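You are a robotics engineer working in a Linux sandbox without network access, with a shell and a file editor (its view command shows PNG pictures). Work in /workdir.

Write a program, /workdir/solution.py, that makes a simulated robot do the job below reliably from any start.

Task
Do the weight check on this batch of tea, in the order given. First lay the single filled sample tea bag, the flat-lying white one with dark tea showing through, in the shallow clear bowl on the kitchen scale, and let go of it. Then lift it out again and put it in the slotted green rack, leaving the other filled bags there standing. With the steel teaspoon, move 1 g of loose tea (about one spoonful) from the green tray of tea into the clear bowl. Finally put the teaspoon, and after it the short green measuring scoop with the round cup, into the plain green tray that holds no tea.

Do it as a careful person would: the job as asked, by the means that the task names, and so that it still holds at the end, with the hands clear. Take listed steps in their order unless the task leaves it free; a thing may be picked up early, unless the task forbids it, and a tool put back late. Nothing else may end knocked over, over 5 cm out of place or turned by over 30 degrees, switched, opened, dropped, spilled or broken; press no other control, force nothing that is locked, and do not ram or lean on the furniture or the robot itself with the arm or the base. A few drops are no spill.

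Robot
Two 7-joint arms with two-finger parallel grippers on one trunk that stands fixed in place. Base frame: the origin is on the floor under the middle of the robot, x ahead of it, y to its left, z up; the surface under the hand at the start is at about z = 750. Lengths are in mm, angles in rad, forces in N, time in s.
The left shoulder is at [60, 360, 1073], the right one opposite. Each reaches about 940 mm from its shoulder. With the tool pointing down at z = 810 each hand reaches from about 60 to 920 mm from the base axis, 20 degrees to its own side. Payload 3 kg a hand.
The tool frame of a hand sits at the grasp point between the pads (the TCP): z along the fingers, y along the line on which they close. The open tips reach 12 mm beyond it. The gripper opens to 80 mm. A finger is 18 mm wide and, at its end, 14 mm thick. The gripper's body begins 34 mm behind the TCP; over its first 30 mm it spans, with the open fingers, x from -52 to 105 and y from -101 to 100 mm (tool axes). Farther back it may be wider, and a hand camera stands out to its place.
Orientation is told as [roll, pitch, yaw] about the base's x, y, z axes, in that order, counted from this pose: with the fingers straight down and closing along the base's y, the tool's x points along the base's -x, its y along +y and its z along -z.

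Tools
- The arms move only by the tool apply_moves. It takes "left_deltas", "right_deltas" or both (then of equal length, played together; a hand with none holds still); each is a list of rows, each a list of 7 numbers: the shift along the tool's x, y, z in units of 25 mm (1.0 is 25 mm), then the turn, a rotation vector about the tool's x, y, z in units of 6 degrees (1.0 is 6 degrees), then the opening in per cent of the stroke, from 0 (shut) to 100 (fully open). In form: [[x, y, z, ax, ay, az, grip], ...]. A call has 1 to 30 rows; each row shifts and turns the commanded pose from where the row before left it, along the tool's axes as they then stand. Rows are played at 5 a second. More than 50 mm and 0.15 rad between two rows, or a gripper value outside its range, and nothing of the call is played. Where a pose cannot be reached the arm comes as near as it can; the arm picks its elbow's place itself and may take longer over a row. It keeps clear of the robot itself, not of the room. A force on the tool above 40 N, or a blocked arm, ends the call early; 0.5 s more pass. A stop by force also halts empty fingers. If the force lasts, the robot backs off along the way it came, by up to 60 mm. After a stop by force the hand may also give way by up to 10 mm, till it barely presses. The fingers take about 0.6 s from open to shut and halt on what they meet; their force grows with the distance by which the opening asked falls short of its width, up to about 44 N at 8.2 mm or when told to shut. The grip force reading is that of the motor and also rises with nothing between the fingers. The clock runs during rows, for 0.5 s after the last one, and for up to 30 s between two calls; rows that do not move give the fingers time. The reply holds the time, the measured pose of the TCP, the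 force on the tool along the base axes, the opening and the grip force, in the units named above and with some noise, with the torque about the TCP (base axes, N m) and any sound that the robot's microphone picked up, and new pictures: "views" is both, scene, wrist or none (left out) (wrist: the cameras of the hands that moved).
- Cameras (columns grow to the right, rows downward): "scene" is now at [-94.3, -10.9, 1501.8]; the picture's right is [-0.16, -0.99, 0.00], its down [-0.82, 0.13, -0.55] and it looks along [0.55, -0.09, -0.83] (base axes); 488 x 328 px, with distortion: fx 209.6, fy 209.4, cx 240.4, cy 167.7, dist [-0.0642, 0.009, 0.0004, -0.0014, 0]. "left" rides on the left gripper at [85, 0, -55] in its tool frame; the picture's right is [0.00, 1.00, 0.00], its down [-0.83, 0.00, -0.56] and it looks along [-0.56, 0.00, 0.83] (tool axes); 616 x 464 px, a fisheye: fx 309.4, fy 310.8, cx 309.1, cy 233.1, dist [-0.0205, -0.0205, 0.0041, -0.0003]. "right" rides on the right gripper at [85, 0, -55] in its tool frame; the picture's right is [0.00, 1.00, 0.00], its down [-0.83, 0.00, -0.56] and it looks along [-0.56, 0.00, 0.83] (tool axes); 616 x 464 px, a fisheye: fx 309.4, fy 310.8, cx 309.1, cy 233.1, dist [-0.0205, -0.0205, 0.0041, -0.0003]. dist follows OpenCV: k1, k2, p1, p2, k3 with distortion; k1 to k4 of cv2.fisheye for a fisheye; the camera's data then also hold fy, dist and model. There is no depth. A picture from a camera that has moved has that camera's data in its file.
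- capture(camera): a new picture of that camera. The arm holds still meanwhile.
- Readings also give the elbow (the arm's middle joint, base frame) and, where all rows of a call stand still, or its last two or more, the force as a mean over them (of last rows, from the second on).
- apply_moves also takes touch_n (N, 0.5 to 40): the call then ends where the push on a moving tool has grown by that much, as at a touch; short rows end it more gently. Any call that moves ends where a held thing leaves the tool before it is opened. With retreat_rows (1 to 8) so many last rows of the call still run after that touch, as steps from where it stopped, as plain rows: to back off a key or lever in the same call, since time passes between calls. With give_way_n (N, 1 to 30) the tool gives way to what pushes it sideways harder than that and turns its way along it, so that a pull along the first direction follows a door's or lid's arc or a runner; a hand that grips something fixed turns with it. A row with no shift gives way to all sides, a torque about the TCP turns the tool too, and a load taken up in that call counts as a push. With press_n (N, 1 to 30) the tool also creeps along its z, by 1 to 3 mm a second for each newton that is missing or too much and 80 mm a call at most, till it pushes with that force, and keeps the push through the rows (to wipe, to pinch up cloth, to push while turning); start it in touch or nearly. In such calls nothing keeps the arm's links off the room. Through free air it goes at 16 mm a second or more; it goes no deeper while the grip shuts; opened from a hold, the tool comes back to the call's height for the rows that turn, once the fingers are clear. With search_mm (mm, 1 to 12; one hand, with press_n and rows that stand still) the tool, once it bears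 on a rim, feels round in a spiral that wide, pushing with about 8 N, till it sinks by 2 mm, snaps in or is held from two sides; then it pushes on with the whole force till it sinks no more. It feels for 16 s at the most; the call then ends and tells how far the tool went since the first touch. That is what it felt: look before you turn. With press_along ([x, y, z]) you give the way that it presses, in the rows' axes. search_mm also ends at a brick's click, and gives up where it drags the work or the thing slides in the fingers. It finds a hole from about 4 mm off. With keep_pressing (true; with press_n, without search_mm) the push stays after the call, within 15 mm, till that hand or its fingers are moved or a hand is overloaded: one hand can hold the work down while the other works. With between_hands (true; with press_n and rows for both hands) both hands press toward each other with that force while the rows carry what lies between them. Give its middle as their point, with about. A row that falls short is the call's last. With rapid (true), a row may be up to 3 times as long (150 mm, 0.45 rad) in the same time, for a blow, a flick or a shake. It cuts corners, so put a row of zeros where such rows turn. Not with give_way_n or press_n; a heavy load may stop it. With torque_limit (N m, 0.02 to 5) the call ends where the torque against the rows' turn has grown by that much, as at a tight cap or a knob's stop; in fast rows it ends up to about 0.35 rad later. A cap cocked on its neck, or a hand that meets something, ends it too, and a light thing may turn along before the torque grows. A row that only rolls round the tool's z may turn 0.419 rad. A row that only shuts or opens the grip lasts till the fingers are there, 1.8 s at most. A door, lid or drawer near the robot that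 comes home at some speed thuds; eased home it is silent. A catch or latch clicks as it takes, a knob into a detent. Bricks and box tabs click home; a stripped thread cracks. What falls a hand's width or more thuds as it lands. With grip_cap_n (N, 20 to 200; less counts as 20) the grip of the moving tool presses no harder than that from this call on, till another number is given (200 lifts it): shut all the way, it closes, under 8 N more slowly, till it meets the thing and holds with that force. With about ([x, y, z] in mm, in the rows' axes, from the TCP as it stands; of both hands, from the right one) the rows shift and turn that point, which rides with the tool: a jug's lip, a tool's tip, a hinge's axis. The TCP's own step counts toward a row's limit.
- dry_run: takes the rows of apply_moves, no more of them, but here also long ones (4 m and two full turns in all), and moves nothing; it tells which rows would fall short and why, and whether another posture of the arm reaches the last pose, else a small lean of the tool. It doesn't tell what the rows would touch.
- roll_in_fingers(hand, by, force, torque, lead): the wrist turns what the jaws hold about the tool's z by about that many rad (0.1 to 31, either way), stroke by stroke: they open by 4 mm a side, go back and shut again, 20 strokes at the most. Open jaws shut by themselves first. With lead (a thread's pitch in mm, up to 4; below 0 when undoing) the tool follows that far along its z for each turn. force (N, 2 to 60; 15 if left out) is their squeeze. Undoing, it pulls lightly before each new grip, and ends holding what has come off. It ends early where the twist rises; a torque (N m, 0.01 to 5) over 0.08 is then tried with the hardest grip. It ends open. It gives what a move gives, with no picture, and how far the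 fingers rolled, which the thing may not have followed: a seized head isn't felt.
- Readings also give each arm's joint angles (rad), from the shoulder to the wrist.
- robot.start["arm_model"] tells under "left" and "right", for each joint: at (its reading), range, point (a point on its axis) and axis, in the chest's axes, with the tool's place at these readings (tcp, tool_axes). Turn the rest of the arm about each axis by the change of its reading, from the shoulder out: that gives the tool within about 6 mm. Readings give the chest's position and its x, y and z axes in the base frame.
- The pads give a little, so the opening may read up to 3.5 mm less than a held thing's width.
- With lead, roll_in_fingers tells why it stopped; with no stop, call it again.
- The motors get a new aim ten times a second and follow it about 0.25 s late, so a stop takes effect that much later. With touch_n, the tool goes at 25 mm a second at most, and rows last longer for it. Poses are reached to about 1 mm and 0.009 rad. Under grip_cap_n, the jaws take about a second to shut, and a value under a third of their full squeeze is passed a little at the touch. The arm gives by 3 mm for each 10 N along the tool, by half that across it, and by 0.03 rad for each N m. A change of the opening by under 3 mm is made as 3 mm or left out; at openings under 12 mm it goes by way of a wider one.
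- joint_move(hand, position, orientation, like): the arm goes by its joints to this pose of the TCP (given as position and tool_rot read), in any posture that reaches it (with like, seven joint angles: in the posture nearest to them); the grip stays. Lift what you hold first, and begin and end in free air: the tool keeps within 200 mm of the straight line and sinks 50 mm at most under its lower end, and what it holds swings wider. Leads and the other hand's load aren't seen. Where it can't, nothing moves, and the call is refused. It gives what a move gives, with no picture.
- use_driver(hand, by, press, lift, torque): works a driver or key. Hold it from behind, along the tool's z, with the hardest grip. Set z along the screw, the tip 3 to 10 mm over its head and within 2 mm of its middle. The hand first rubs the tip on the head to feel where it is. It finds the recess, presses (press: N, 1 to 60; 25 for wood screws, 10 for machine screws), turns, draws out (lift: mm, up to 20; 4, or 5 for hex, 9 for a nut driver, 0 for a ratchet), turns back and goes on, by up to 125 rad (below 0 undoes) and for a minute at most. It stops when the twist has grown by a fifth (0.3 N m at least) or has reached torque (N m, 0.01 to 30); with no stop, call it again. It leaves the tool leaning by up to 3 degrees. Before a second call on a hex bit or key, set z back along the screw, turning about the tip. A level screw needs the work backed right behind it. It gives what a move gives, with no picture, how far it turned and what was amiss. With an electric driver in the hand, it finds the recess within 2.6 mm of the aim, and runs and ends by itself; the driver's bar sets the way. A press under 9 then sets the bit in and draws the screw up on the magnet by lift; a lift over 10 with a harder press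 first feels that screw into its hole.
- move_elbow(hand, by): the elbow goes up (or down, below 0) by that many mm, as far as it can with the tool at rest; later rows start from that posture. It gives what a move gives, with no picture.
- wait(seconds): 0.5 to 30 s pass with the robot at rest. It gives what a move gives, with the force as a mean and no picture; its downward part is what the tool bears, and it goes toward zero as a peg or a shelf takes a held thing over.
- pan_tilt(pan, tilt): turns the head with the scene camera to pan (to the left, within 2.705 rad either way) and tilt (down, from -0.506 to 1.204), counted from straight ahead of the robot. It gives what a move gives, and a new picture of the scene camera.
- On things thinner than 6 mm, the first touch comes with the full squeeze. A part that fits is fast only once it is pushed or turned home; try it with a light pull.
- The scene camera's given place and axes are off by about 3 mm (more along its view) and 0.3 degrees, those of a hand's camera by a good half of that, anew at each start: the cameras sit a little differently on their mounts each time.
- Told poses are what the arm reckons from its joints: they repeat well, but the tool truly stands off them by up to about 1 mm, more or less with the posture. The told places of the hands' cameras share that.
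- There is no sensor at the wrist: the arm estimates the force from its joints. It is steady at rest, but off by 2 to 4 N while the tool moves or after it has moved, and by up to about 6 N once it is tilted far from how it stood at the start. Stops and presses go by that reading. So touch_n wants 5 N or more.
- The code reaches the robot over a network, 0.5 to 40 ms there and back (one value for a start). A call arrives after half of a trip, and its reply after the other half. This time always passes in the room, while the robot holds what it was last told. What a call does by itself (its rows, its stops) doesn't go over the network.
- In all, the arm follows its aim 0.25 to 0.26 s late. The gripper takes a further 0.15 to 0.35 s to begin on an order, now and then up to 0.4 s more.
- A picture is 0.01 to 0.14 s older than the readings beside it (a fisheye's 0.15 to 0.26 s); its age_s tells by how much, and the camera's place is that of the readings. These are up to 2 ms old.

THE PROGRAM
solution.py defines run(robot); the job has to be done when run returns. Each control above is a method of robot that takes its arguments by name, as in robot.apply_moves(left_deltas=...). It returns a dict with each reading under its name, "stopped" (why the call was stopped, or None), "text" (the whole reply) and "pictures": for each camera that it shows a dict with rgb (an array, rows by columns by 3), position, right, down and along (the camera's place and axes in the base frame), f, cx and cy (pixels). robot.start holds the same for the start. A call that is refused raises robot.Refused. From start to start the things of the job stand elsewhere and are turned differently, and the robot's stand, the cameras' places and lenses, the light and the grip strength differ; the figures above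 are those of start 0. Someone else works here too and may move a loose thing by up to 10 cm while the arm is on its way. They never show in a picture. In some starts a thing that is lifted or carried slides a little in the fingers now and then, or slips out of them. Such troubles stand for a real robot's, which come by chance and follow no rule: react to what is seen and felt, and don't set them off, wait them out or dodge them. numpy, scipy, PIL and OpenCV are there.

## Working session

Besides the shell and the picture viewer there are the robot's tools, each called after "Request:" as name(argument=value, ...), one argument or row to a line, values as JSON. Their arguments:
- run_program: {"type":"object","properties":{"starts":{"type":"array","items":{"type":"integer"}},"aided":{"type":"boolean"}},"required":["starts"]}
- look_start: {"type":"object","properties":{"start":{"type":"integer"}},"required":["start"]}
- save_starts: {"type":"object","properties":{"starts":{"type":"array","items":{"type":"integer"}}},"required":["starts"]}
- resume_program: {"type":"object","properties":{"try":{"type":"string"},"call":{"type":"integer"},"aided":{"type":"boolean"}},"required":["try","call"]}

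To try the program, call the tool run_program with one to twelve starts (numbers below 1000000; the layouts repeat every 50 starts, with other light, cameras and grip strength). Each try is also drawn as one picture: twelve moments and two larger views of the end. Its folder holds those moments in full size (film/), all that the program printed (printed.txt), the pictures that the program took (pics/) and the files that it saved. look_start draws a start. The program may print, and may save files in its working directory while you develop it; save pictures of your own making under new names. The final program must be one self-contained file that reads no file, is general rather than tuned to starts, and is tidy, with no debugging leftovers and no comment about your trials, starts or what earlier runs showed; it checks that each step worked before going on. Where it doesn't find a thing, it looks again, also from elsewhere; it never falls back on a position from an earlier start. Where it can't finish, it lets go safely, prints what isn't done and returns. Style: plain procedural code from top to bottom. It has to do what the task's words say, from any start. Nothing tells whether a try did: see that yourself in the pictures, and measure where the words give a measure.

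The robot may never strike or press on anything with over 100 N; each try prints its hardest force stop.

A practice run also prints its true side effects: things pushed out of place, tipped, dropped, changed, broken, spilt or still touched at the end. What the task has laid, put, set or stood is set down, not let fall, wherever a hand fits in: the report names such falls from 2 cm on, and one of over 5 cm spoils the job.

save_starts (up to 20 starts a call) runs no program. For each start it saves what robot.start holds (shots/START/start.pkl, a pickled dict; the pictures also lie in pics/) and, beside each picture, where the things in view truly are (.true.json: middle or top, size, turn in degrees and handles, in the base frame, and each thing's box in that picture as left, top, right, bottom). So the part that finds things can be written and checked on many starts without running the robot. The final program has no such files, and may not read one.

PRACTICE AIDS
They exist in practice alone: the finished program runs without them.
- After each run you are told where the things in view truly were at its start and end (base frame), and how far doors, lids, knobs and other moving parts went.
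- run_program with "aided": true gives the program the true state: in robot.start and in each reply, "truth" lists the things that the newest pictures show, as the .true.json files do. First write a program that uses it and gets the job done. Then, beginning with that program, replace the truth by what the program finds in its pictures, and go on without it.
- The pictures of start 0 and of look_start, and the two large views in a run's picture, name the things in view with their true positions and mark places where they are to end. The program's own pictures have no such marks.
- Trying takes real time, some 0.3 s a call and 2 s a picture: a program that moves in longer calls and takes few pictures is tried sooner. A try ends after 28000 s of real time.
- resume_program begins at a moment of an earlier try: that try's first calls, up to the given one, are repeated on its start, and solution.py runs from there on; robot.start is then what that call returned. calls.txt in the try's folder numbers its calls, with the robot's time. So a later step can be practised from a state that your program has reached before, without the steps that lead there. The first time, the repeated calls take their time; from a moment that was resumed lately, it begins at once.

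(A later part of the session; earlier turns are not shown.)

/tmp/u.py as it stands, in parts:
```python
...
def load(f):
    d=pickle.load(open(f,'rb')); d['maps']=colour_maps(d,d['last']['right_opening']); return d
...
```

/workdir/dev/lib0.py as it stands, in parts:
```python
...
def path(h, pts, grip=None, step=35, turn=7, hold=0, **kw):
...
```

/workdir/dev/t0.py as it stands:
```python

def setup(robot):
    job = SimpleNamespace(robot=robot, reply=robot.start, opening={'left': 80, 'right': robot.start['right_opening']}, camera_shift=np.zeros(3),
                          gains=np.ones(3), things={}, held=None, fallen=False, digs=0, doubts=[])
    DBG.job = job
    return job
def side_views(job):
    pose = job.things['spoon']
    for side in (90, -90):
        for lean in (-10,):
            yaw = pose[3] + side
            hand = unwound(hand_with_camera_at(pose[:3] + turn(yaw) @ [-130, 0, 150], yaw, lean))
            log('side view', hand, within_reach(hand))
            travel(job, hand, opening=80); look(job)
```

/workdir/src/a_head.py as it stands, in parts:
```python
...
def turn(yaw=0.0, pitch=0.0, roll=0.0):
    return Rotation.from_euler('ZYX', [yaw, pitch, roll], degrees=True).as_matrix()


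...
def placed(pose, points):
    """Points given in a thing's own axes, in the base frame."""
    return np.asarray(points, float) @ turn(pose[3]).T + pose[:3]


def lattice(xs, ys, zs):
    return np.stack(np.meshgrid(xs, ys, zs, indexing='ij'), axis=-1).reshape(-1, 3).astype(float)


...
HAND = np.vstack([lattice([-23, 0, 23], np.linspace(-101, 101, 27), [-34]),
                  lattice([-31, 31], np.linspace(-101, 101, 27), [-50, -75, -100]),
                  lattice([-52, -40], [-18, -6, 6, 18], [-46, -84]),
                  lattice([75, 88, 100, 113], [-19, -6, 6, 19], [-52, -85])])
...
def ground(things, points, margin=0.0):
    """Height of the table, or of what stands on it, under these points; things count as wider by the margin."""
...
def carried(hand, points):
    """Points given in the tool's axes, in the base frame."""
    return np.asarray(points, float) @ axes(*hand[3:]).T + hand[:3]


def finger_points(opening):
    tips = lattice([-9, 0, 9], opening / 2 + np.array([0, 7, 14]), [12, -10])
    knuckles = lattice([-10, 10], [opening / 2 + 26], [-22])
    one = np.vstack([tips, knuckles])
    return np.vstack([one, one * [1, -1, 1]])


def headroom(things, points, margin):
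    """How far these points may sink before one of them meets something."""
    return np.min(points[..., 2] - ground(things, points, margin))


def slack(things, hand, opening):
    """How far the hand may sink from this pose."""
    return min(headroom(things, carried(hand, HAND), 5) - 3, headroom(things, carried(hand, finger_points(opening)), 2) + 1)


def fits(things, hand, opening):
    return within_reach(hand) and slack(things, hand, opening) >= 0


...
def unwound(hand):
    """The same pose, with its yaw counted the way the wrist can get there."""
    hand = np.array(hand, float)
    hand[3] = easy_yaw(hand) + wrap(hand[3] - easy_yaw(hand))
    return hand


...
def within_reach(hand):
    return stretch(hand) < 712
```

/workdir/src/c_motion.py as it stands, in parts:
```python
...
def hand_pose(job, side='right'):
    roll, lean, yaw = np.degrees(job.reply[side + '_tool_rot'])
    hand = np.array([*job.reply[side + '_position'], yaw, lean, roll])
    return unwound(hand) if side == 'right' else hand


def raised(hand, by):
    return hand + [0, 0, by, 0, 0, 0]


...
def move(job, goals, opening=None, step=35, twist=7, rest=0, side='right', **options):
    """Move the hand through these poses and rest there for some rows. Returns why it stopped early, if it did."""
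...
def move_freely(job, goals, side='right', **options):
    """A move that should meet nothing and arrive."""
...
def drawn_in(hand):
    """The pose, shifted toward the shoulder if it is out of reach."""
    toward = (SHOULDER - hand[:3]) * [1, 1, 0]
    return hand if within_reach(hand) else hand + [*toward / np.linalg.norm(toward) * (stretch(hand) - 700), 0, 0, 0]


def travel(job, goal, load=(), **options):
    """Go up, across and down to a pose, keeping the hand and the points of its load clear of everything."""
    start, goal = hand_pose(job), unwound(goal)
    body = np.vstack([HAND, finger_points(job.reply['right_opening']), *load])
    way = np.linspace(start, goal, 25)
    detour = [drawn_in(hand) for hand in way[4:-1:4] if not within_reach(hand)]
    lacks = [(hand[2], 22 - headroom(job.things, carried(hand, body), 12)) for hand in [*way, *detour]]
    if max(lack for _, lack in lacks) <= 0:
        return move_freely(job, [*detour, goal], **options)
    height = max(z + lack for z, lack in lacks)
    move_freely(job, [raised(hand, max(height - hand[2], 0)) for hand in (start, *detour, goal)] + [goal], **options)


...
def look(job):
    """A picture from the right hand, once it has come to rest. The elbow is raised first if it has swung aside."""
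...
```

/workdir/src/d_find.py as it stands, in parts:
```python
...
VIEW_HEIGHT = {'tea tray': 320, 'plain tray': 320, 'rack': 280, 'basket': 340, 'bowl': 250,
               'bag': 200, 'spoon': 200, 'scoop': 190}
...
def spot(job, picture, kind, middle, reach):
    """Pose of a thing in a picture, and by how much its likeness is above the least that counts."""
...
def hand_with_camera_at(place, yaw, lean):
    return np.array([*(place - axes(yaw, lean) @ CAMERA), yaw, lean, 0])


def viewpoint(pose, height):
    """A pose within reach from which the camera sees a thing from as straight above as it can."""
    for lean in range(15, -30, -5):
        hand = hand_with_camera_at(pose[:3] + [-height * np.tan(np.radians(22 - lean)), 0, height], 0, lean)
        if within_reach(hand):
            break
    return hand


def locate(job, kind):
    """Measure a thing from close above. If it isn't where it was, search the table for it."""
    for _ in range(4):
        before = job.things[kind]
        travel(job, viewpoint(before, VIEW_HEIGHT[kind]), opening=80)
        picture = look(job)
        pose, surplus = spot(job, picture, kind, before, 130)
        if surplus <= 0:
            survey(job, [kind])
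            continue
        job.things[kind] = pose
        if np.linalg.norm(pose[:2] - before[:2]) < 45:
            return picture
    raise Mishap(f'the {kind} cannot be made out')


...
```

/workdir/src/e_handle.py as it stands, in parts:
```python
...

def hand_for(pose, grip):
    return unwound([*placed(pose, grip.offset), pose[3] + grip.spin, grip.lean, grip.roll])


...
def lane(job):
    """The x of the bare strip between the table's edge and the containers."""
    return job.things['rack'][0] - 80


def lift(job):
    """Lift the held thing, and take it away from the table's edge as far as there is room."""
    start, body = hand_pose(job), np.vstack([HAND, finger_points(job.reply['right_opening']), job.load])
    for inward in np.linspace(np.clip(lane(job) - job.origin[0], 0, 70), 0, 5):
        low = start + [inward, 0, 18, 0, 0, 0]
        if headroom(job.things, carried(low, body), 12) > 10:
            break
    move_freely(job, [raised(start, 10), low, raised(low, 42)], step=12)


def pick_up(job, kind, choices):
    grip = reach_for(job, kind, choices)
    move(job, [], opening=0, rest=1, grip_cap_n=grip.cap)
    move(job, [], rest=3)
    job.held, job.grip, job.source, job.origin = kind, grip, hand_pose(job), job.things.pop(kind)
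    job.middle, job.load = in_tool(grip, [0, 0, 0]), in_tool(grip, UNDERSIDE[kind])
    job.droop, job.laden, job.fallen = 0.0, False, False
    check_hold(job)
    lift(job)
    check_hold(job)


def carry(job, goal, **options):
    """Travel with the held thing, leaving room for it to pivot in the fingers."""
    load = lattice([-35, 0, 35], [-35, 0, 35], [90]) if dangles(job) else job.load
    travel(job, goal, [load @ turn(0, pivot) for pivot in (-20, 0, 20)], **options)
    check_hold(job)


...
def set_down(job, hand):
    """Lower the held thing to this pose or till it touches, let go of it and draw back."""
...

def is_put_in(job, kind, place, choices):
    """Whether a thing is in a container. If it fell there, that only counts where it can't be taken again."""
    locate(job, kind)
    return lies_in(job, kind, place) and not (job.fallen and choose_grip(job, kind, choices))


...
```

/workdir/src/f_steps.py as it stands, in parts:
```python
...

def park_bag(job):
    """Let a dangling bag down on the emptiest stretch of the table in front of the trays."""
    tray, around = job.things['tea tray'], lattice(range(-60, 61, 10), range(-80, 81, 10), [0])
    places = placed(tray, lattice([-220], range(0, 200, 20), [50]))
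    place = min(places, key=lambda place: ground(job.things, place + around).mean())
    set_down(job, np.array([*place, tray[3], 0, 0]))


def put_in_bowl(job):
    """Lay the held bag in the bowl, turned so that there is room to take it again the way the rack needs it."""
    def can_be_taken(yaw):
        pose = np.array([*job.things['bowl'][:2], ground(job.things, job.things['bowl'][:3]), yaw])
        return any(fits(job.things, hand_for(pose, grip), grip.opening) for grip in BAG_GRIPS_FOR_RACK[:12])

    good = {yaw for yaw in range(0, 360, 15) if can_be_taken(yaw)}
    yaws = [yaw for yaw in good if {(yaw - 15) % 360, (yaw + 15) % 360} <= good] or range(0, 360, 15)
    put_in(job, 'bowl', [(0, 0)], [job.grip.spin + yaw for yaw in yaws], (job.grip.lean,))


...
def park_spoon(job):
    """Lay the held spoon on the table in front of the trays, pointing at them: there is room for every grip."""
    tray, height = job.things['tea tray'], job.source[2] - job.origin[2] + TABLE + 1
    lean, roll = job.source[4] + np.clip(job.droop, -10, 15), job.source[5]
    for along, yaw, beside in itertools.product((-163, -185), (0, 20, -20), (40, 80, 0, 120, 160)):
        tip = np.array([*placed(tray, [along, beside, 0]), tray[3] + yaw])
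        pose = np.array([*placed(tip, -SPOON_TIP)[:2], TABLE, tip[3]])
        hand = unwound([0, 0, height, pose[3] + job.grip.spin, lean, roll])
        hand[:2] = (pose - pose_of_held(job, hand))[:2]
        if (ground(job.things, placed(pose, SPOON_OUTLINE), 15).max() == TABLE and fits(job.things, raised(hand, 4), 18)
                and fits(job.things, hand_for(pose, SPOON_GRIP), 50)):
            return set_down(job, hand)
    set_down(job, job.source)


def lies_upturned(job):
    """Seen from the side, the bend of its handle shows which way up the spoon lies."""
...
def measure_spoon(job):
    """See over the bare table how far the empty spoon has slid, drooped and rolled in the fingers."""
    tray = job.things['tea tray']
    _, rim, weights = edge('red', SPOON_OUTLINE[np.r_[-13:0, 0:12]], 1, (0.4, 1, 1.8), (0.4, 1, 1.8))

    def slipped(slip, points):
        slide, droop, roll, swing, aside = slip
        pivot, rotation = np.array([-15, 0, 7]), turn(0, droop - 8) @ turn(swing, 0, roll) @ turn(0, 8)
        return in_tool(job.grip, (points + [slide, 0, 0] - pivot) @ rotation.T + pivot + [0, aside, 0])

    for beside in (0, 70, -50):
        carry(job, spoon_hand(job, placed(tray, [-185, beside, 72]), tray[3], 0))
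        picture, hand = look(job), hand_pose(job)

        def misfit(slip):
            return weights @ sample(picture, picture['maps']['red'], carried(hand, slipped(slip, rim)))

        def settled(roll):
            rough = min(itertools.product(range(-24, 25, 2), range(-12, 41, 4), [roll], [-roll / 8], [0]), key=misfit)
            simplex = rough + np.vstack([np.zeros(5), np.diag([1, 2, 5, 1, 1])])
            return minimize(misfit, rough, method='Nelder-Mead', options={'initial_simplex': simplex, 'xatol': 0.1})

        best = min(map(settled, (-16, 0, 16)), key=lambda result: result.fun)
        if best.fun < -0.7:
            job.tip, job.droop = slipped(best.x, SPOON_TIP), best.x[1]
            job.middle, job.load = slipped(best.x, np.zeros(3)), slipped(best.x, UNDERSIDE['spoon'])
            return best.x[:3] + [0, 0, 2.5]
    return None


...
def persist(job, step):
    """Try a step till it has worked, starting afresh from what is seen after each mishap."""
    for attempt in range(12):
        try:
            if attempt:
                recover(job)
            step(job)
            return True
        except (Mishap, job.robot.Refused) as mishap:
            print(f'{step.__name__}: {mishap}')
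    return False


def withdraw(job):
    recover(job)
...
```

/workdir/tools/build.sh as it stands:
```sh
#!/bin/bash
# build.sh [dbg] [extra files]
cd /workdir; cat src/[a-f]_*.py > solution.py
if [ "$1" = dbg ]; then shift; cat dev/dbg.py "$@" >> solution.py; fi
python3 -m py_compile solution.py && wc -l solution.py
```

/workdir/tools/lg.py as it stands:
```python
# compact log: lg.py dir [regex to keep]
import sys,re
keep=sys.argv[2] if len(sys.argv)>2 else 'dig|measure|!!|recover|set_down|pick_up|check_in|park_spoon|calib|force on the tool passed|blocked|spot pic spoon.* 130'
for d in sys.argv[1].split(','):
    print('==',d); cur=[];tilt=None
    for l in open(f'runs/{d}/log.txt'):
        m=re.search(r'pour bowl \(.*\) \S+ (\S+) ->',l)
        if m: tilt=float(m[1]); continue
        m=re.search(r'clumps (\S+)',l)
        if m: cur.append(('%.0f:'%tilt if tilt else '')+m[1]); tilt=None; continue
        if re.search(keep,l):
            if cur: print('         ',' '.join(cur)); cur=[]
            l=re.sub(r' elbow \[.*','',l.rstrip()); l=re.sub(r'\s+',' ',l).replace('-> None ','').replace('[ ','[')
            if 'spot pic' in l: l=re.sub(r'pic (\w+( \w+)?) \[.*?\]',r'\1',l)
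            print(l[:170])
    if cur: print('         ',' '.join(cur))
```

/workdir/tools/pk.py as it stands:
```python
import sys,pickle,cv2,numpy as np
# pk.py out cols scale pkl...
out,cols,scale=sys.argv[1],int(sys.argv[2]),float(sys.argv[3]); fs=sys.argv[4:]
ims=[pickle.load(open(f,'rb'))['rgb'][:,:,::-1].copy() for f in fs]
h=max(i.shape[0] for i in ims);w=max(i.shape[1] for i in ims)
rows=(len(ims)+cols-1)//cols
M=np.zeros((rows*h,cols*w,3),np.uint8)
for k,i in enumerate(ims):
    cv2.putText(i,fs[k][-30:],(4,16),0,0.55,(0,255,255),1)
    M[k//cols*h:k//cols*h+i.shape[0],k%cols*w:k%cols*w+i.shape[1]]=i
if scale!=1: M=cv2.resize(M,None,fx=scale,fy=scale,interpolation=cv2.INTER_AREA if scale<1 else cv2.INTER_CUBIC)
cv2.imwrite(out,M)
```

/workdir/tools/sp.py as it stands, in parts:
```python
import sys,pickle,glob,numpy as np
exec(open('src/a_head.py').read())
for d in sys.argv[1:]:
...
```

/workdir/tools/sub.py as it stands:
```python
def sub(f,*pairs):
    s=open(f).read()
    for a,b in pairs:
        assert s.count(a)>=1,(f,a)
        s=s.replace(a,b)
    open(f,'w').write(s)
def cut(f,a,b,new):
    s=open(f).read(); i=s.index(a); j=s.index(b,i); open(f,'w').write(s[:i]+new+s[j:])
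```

```bash
cd /workdir && python3 - <<'EOF'
import sys; sys.path.insert(0,'tools')
from sub import *
cut('src/c_motion.py','def travel(','    lacks =','''def travel(job, goal, load=(), pivot=(0, 0, 0), **options):
    """Go up, across and down to a pose, keeping the hand and the points of its load clear of everything.

    The pivot is the point of the tool that goes straight while the hand turns.
    """
    start, goal = hand_pose(job), unwound(goal)
    body = np.vstack([HAND, finger_points(job.reply['right_opening']), *load])
    way = np.linspace(start, goal, 25)
    way[:, :3] += np.linspace(carried(start, pivot), carried(goal, pivot), 25) - [carried(hand, pivot) for hand in way]
    detour = [drawn_in(hand) for hand in way[4:-1:4] if abs(goal[3] - start[3]) > 60 or not within_reach(hand)]
''')
sub('src/e_handle.py',("[load @ turn(0, pivot) for pivot in (-20, 0, 20)], **options)","[load @ turn(0, angle) for angle in (-20, 0, 20)], job.middle, **options)"),
("leaving room for it to pivot in the fingers","leaving room for it to swing in the fingers"),
("job.things['rack'][0] - 80","job.things['rack'][0] - 72"))
cut('src/e_handle.py','def lift(','def pick_up(','''def lift(job):
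    """Lift the held thing, and take it away from the table's edge as soon as there is room."""
    start, body = hand_pose(job), np.vstack([HAND, finger_points(job.reply['right_opening']), job.load])
    shifts, way = np.linspace(np.clip(lane(job) - job.origin[0], 0, 70), 0, 5), []
    for height in (9, 20, 40, 60):
        hands = [start + [shift, 0, height, 0, 0, 0] for shift in shifts]
        way.append(next((hand for hand in hands if headroom(job.things, carried(hand, body), 12) > 12), hands[-1]))
    move_freely(job, way, step=12)


''')
sub('src/f_steps.py',("[-185, beside, 72]","[-172, beside, 72]"))
# wall
sub('src/a_head.py',('''def fits(things, hand, opening):
    return within_reach(hand) and slack(things, hand, opening) >= 0
''','''def off_the_wall(things, hand):
    """Room between the hand and the wall at the table's right end, which is a metre from the rack."""
    return carried(hand, HAND)[:, 1].min() - (things['rack'][1] - 980)


def fits(things, hand, opening):
    return within_reach(hand) and slack(things, hand, opening) >= 0 and off_the_wall(things, hand) >= 0
'''))
sub('src/d_find.py',('''def viewpoint(pose, height):
    """A pose within reach from which the camera sees a thing from as straight above as it can."""
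    for lean in range(15, -30, -5):
        hand = hand_with_camera_at(pose[:3] + [-height * np.tan(np.radians(22 - lean)), 0, height], 0, lean)
''','''def viewpoint(job, kind):
    """A pose within reach from which the camera sees a thing from as straight above as it can."""
    pose, height = job.things[kind], VIEW_HEIGHT[kind]
    for lean in range(15, -30, -5):
        hand = hand_with_camera_at(pose[:3] + [-height * np.tan(np.radians(22 - lean)), 0, height], 0, lean)
        hand[1] -= min(0, off_the_wall(job.things, hand))
'''),("viewpoint(before, VIEW_HEIGHT[kind])","viewpoint(job, kind)"))
# cling
cut('src/f_steps.py','def park_bag(','def put_in_bowl(','')
sub('src/e_handle.py',('''def is_put_in(''','''def spare_place(job):
    """A pose of the hand low over the emptiest stretch of the table in front of the trays."""
    tray, around = job.things['tea tray'], lattice(range(-60, 61, 10), range(-80, 81, 10), [0])
    places = placed(tray, lattice([-220], range(0, 200, 20), [50]))
    return np.array([*min(places, key=lambda place: ground(job.things, place + around).mean()), tray[3], 0, 0])


def shed_bag(job):
    """If the bag doesn't show where it was let go of, it may cling to the fingers: spread them low over the table."""
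    travel(job, viewpoint(job, 'bag'))
    if spot(job, look(job), 'bag', job.things['bag'], 130)[1] <= 0:
        travel(job, spare_place(job), [HANGING_BAG])
        move(job, [raised(spare_place(job), height) for height in (-15, 10, -15, 10)], opening=80, rest=8)
        job.fallen = True


def is_put_in('''),
('''    set_down(job, hand)
    locate(job, kind)
''','''    set_down(job, hand)
    if kind == 'bag':
        shed_bag(job)
    locate(job, kind)
'''),
("lattice([-35, 0, 35], [-35, 0, 35], [90]) if dangles","HANGING_BAG if dangles"),
('''

def hand_for(''','''HANGING_BAG = lattice([-35, 0, 35], [-35, 0, 35], [90])


def hand_for('''))
sub('src/f_steps.py',("park_bag(job)","set_down(job, spare_place(job))"),
('''    """Try a step till it has worked, starting afresh from what is seen after each mishap."""
    for attempt in range(12):
''','''    """Try a step till it has worked, starting afresh from what is seen after each mishap. Three knocks end it."""
    knocks = 0
    for attempt in range(12):
'''),
('''{mishap}')
''','''{mishap}')
            knocks += 'force' in str(mishap) or 'blocked' in str(mishap)
            if knocks == 3:
                break
'''))
EOF
grep -n "fits(\|viewpoint(" src/*.py | cut -c1-170; grep -n -B3 -A3 "^HANGING" src/e_handle.py
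```

```text
src/a_head.py:198:def fits(things, hand, opening):
src/d_find.py:74:def viewpoint(job, kind):
src/d_find.py:89:        travel(job, viewpoint(job, kind), opening=80)
src/e_handle.py:55:                          for hand, grip in hands if fits(others, hand, grip.opening)])
src/e_handle.py:202:    travel(job, viewpoint(job, 'bag'))
src/f_steps.py:9:        return any(fits(job.things, hand_for(pose, grip), grip.opening) for grip in BAG_GRIPS_FOR_RACK[:12])
src/f_steps.py:53:        if (ground(job.things, placed(pose, SPOON_OUTLINE), 15).max() == TABLE and fits(job.things, raised(hand, 4), 18)
src/f_steps.py:54:                and fits(job.things, hand_for(pose, SPOON_GRIP), 50)):
src/f_steps.py:232:        if fits(job.things, hand, 6) and reachable(job, hand):
30-    'spoon': np.vstack([SPOON_OUTLINE - [0, 0, 2], [[35, 0, 3], [45, 0, 0], [55, 0, 0.5], [63, 0, 2]]]),
31-    'scoop': np.vstack([SCOOP_OUTLINE[::3] - [0, 0, 2], arc(14, 0)[::3]]),
32-}
33:HANGING_BAG = lattice([-35, 0, 35], [-35, 0, 35], [90])
34-
35-
36-def hand_for(pose, grip):
```

```bash
cd /workdir && cat runs/0*/printed.txt runs/0*/log.txt 2>/dev/null | grep -o "stopped in row.*" | sed -E 's/[0-9]+/N/g' | cut -c1-90 | sort | uniq -c | sort -rn | head; cat > dev/t6.py <<'EOF'

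def run(robot):
    job = setup(robot)
    p = pickle.load(open('/workdir/runs/035_start12/p011_put_in.pkl', 'rb'))
    job.things = p['things']; job.camera_shift = p['shift']
    job.things['bag'] = np.array([727.6, -314.8, 785, -15])
    shed_bag(job); look(job)
    persist(job, lay_bag_in_bowl)
    persist(job, put_bag_in_rack)
EOF
tools/build.sh dbg dev/t0.py dev/t6.py
```

```text
    152 stopped in row N (right hand): the force on the tool changed by as muc hand [ N.N -N.N  N.
     62 stopped in row N (right hand): the force on the tool changed by as muc hand [N.N -N.N N.N 
     58 stopped in row N (right hand): the held thing left the tool; the commanded pose is now the
     24 stopped in row N (right hand): the force on the tool changed by as muc hand [ N.  -N.N  N.
     18 stopped in row N (right hand): the force on the tool passed its limit at N N (the readings
     17 stopped in row N (right hand): the force on the tool changed by as muc hand [ N.N -N.   N.
     15 stopped in row N (right hand): the held thing left the tool; the comma hand [ N.N -N.N  N.
     15 stopped in row N (right hand): the force on the tool passed its limit hand [ N.N -N.N  N.N
     13 stopped in row N (right hand): the force on the tool changed by as much as was asked; the 
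     11 stopped in row N (right hand): the force on the tool changed by as muc hand [N.N  -N.N N.N
1229 solution.py
```

Request:
resume_program(
  try="035_start12",
  call=50,
  aided=true,
)

```text
start 12: the program ran to its end; ended at 296 s after 143 calls; force stops 0; side effects: none; picture: runs/037_start12/film.png
truly, at the start (base frame, mm): sample tea bag middle [590.0, 67.0, 757.0], turned -90.0 degrees; weighing bowl middle [729.0, -314.0, 801.0], turned -90.0 degrees; slotted rack middle [801.0, 265.0, 781.0], turned -90.0 degrees; teaspoon middle [582.0, -112.0, 757.0], turned -76.0 degrees; tea tray middle [802.0, -130.0, 780.0], turned -88.0 degrees; bright green tray middle [791.0, 36.0, 780.0], turned -87.0 degrees; measuring scoop middle [541.0, -479.0, 763.0], turned 101.0 degrees; tare button middle [639.0, -301.0, 772.0], slid to -0.0 (shut 0.0, open 2.0); power button middle [645.0, -281.0, 772.0], slid to -0.0 (shut 0.0, open 2.0); filled tea bag middle [703.0, 173.0, 825.0], turned -89.0 degrees; filled tea bag middle [723.0, 174.0, 825.0], turned -90.0 degrees; filled tea bag middle [710.0, 250.0, 825.0], turned -89.0 degrees; filled tea bag middle [740.0, 173.0, 824.0], turned -89.0 degrees; filled tea bag middle [727.0, 249.0, 826.0], turned -91.0 degrees; filled tea bag middle [757.0, 172.0, 826.0], turned -90.0 degrees; empty tea bag middle [676.0, -452.0, 756.0]
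truly, at the end (base frame, mm): sample tea bag middle [629.0, 224.0, 781.0]; weighing bowl middle [730.0, -314.0, 801.0], turned -90.0 degrees; slotted rack middle [801.0, 266.0, 781.0], turned -90.0 degrees; teaspoon middle [582.0, -112.0, 757.0], turned -76.0 degrees; tea tray middle [802.0, -130.0, 780.0], turned -88.0 degrees; bright green tray middle [791.0, 36.0, 780.0], turned -87.0 degrees; filled tea bag middle [710.0, 250.0, 825.0], turned -89.0 degrees; filled tea bag middle [703.0, 173.0, 825.0], turned -89.0 degrees; filled tea bag middle [727.0, 249.0, 826.0], turned -91.0 degrees; filled tea bag middle [723.0, 174.0, 825.0], turned -90.0 degrees; filled tea bag middle [740.0, 173.0, 824.0], turned -89.0 degrees; filled tea bag middle [747.0, 249.0, 824.0], turned -89.0 degrees; filled tea bag middle [717.0, 324.0, 826.0], turned -89.0 degrees; filled tea bag middle [757.0, 172.0, 826.0], turned -90.0 degrees; filled tea bag middle [765.0, 247.0, 825.0], turned -89.0 degrees; filled tea bag middle [736.0, 324.0, 824.0], turned -90.0 degrees
truly, parts that move: tare button slides from 0 (shut) to 2 (open) mm: -0 at the start, -0 to -0 on the way, -0 at the end; power button slides from 0 (shut) to 2 (open) mm: -0 at the start, -0 to -0 on the way, -0 at the end
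put_bag_in_rack: stopped in row 4 (right hand): the held thing left the tool; the commanded pose is now the measured one
put_bag_in_rack: the bag has slid in the fingers
```

```bash
cd /workdir && python3 tools/lg.py 037_start12 'spot pic bag|pick_up|set_down|!!|recover|persist'; python3 tools/pk.py view/a.png 3 0.55 runs/037_start12/p00[1-6]*.pkl
```

```text
== 037_start12
 107.7 spot bag 130 -> ([716.7 -350.9 785. -103.5] -0.03) p1 err [-43.3 -29.9 -13.5] tilt None
 122.4 spot bag 130 -> ([676.1 -312.4 793. -65.9] -0.30) p4 err [111.1 -287.4 24.1] tilt None
 149.5 spot bag 130 -> ([565.6 -24.9 750. 37. ] 0.25) p10 err [0.6 0.1 127. ] tilt None
 152.9 spot bag 120 -> ([565.8 -25.5 750. 37.6] 0.18) p11 err [0.8 -0.5 127.6] tilt None
 165.8 pick_up bag .. hand [573.8 -19.2 826.5 22.2 0.4 0.1] open 1.8 f 22
 178.5 set_down [736.4 -319.8 806. -45. 0. 0. ] hand [736.3 -319.4 850.6 -45. -0.4 -0.2] open 32.0 f 0
 181.2 spot bag 130 -> ([731.2 -316.3 785. -29.4] 0.48) p13 err [2.2 -3.3 60.6] tilt None
 183.9 spot bag 130 -> ([730.9 -316.8 785. -29. ] 0.48) p14 err [1.9 -3.8 61. ] tilt None
 183.9 persist lay_bag_in_bowl -> True
 196.7 spot bag 130 -> ([730.7 -317.2 785. -29.5] 0.49) p17 err [1.7 -4.2 60.5] tilt None
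 201.2 spot bag 120 -> ([728.2 -322.6 785. -25.3] 0.42) p18 err [-0.8 -9.6 64.7] tilt None
 213.6 pick_up bag .. !! Mishap('stopped in row 4 (right hand): the held thing left the tool; the commanded pose is now the measured one')
 217.4 recover hand [729.2 -319.5 876.9 62.2 -0.1 -0.4] open 42.5 f 0
 231.1 spot bag 130 -> ([735. -318.6 785. -33.1] 0.47) p21 err [0. -3.6 56.9] tilt None
 235.1 spot bag 120 -> ([734.4 -322.3 785. -31.2] 0.46) p22 err [-0.6 -7.3 58.8] tilt None
 244.8 pick_up bag .. hand [734.1 -320.1 861.7 57.9 0.2 0. ] open 1.4 f 22
 255.3 set_down [577.4 24.4 800. 1.6 0. 0. ] hand [577.3 24. 845.5 1.4 0. -0.1] open 31.7 f 0
 255.3 recover hand [577.3 24. 845.5 1.4 0. -0.1] open 31.7 f 0
 267.4 spot bag 130 -> ([582.2 21.2 750. -90.6] 0.36) p25 err [-0.8 -1.8 -0.6] tilt None
 270.5 spot bag 120 -> ([581.4 20.9 750. -89.7] 0.35) p26 err [-1.6 -2.1 0.3] tilt None
 279.5 pick_up bag .. hand [582.3 -9.1 826.3 0. -10.1 0. ] open 2.2 f 22
 291.5 set_down [631.8 189. 797.5 0.4 -14. 0. ] hand [632.1 189.1 841.7 0.5 -14. 0. ] open 32.0 f 0
 293.4 spot bag 130 -> ([628.9 221.4 776. -87.1] 0.30) p28 err [-0.1 -2.6 2.9] tilt None
 296.2 spot bag 130 -> ([628.7 221.8 776. -87.1] 0.28) p29 err [-0.3 -2.2 2.9] tilt None
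 296.2 persist put_bag_in_rack -> True
```

View /workdir/view/a.png

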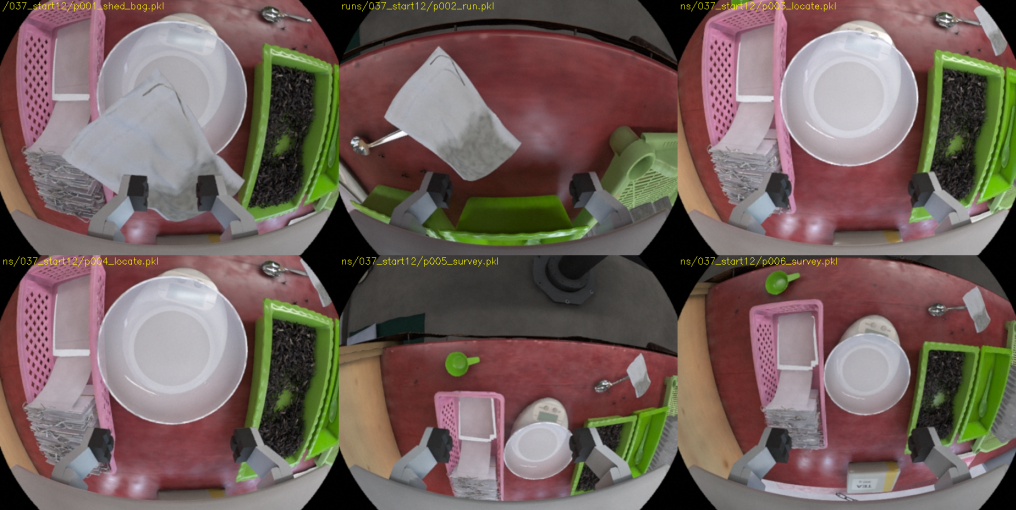

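```bash
cd /workdir && python3 - <<'EOF'
import sys; sys.path.insert(0,'tools')
from sub import *
sub('src/e_handle.py',("""    if spot(job, look(job), 'bag', job.things['bag'], 130)[1] <= 0:
""","""    pose, surplus = spot(job, look(job), 'bag', job.things['bag'], 130)
    if surplus <= 0 or np.linalg.norm(pose[:2] - job.things['bag'][:2]) > 30:
"""))
EOF
tools/build.sh dbg
```

```text
1207 solution.py
```

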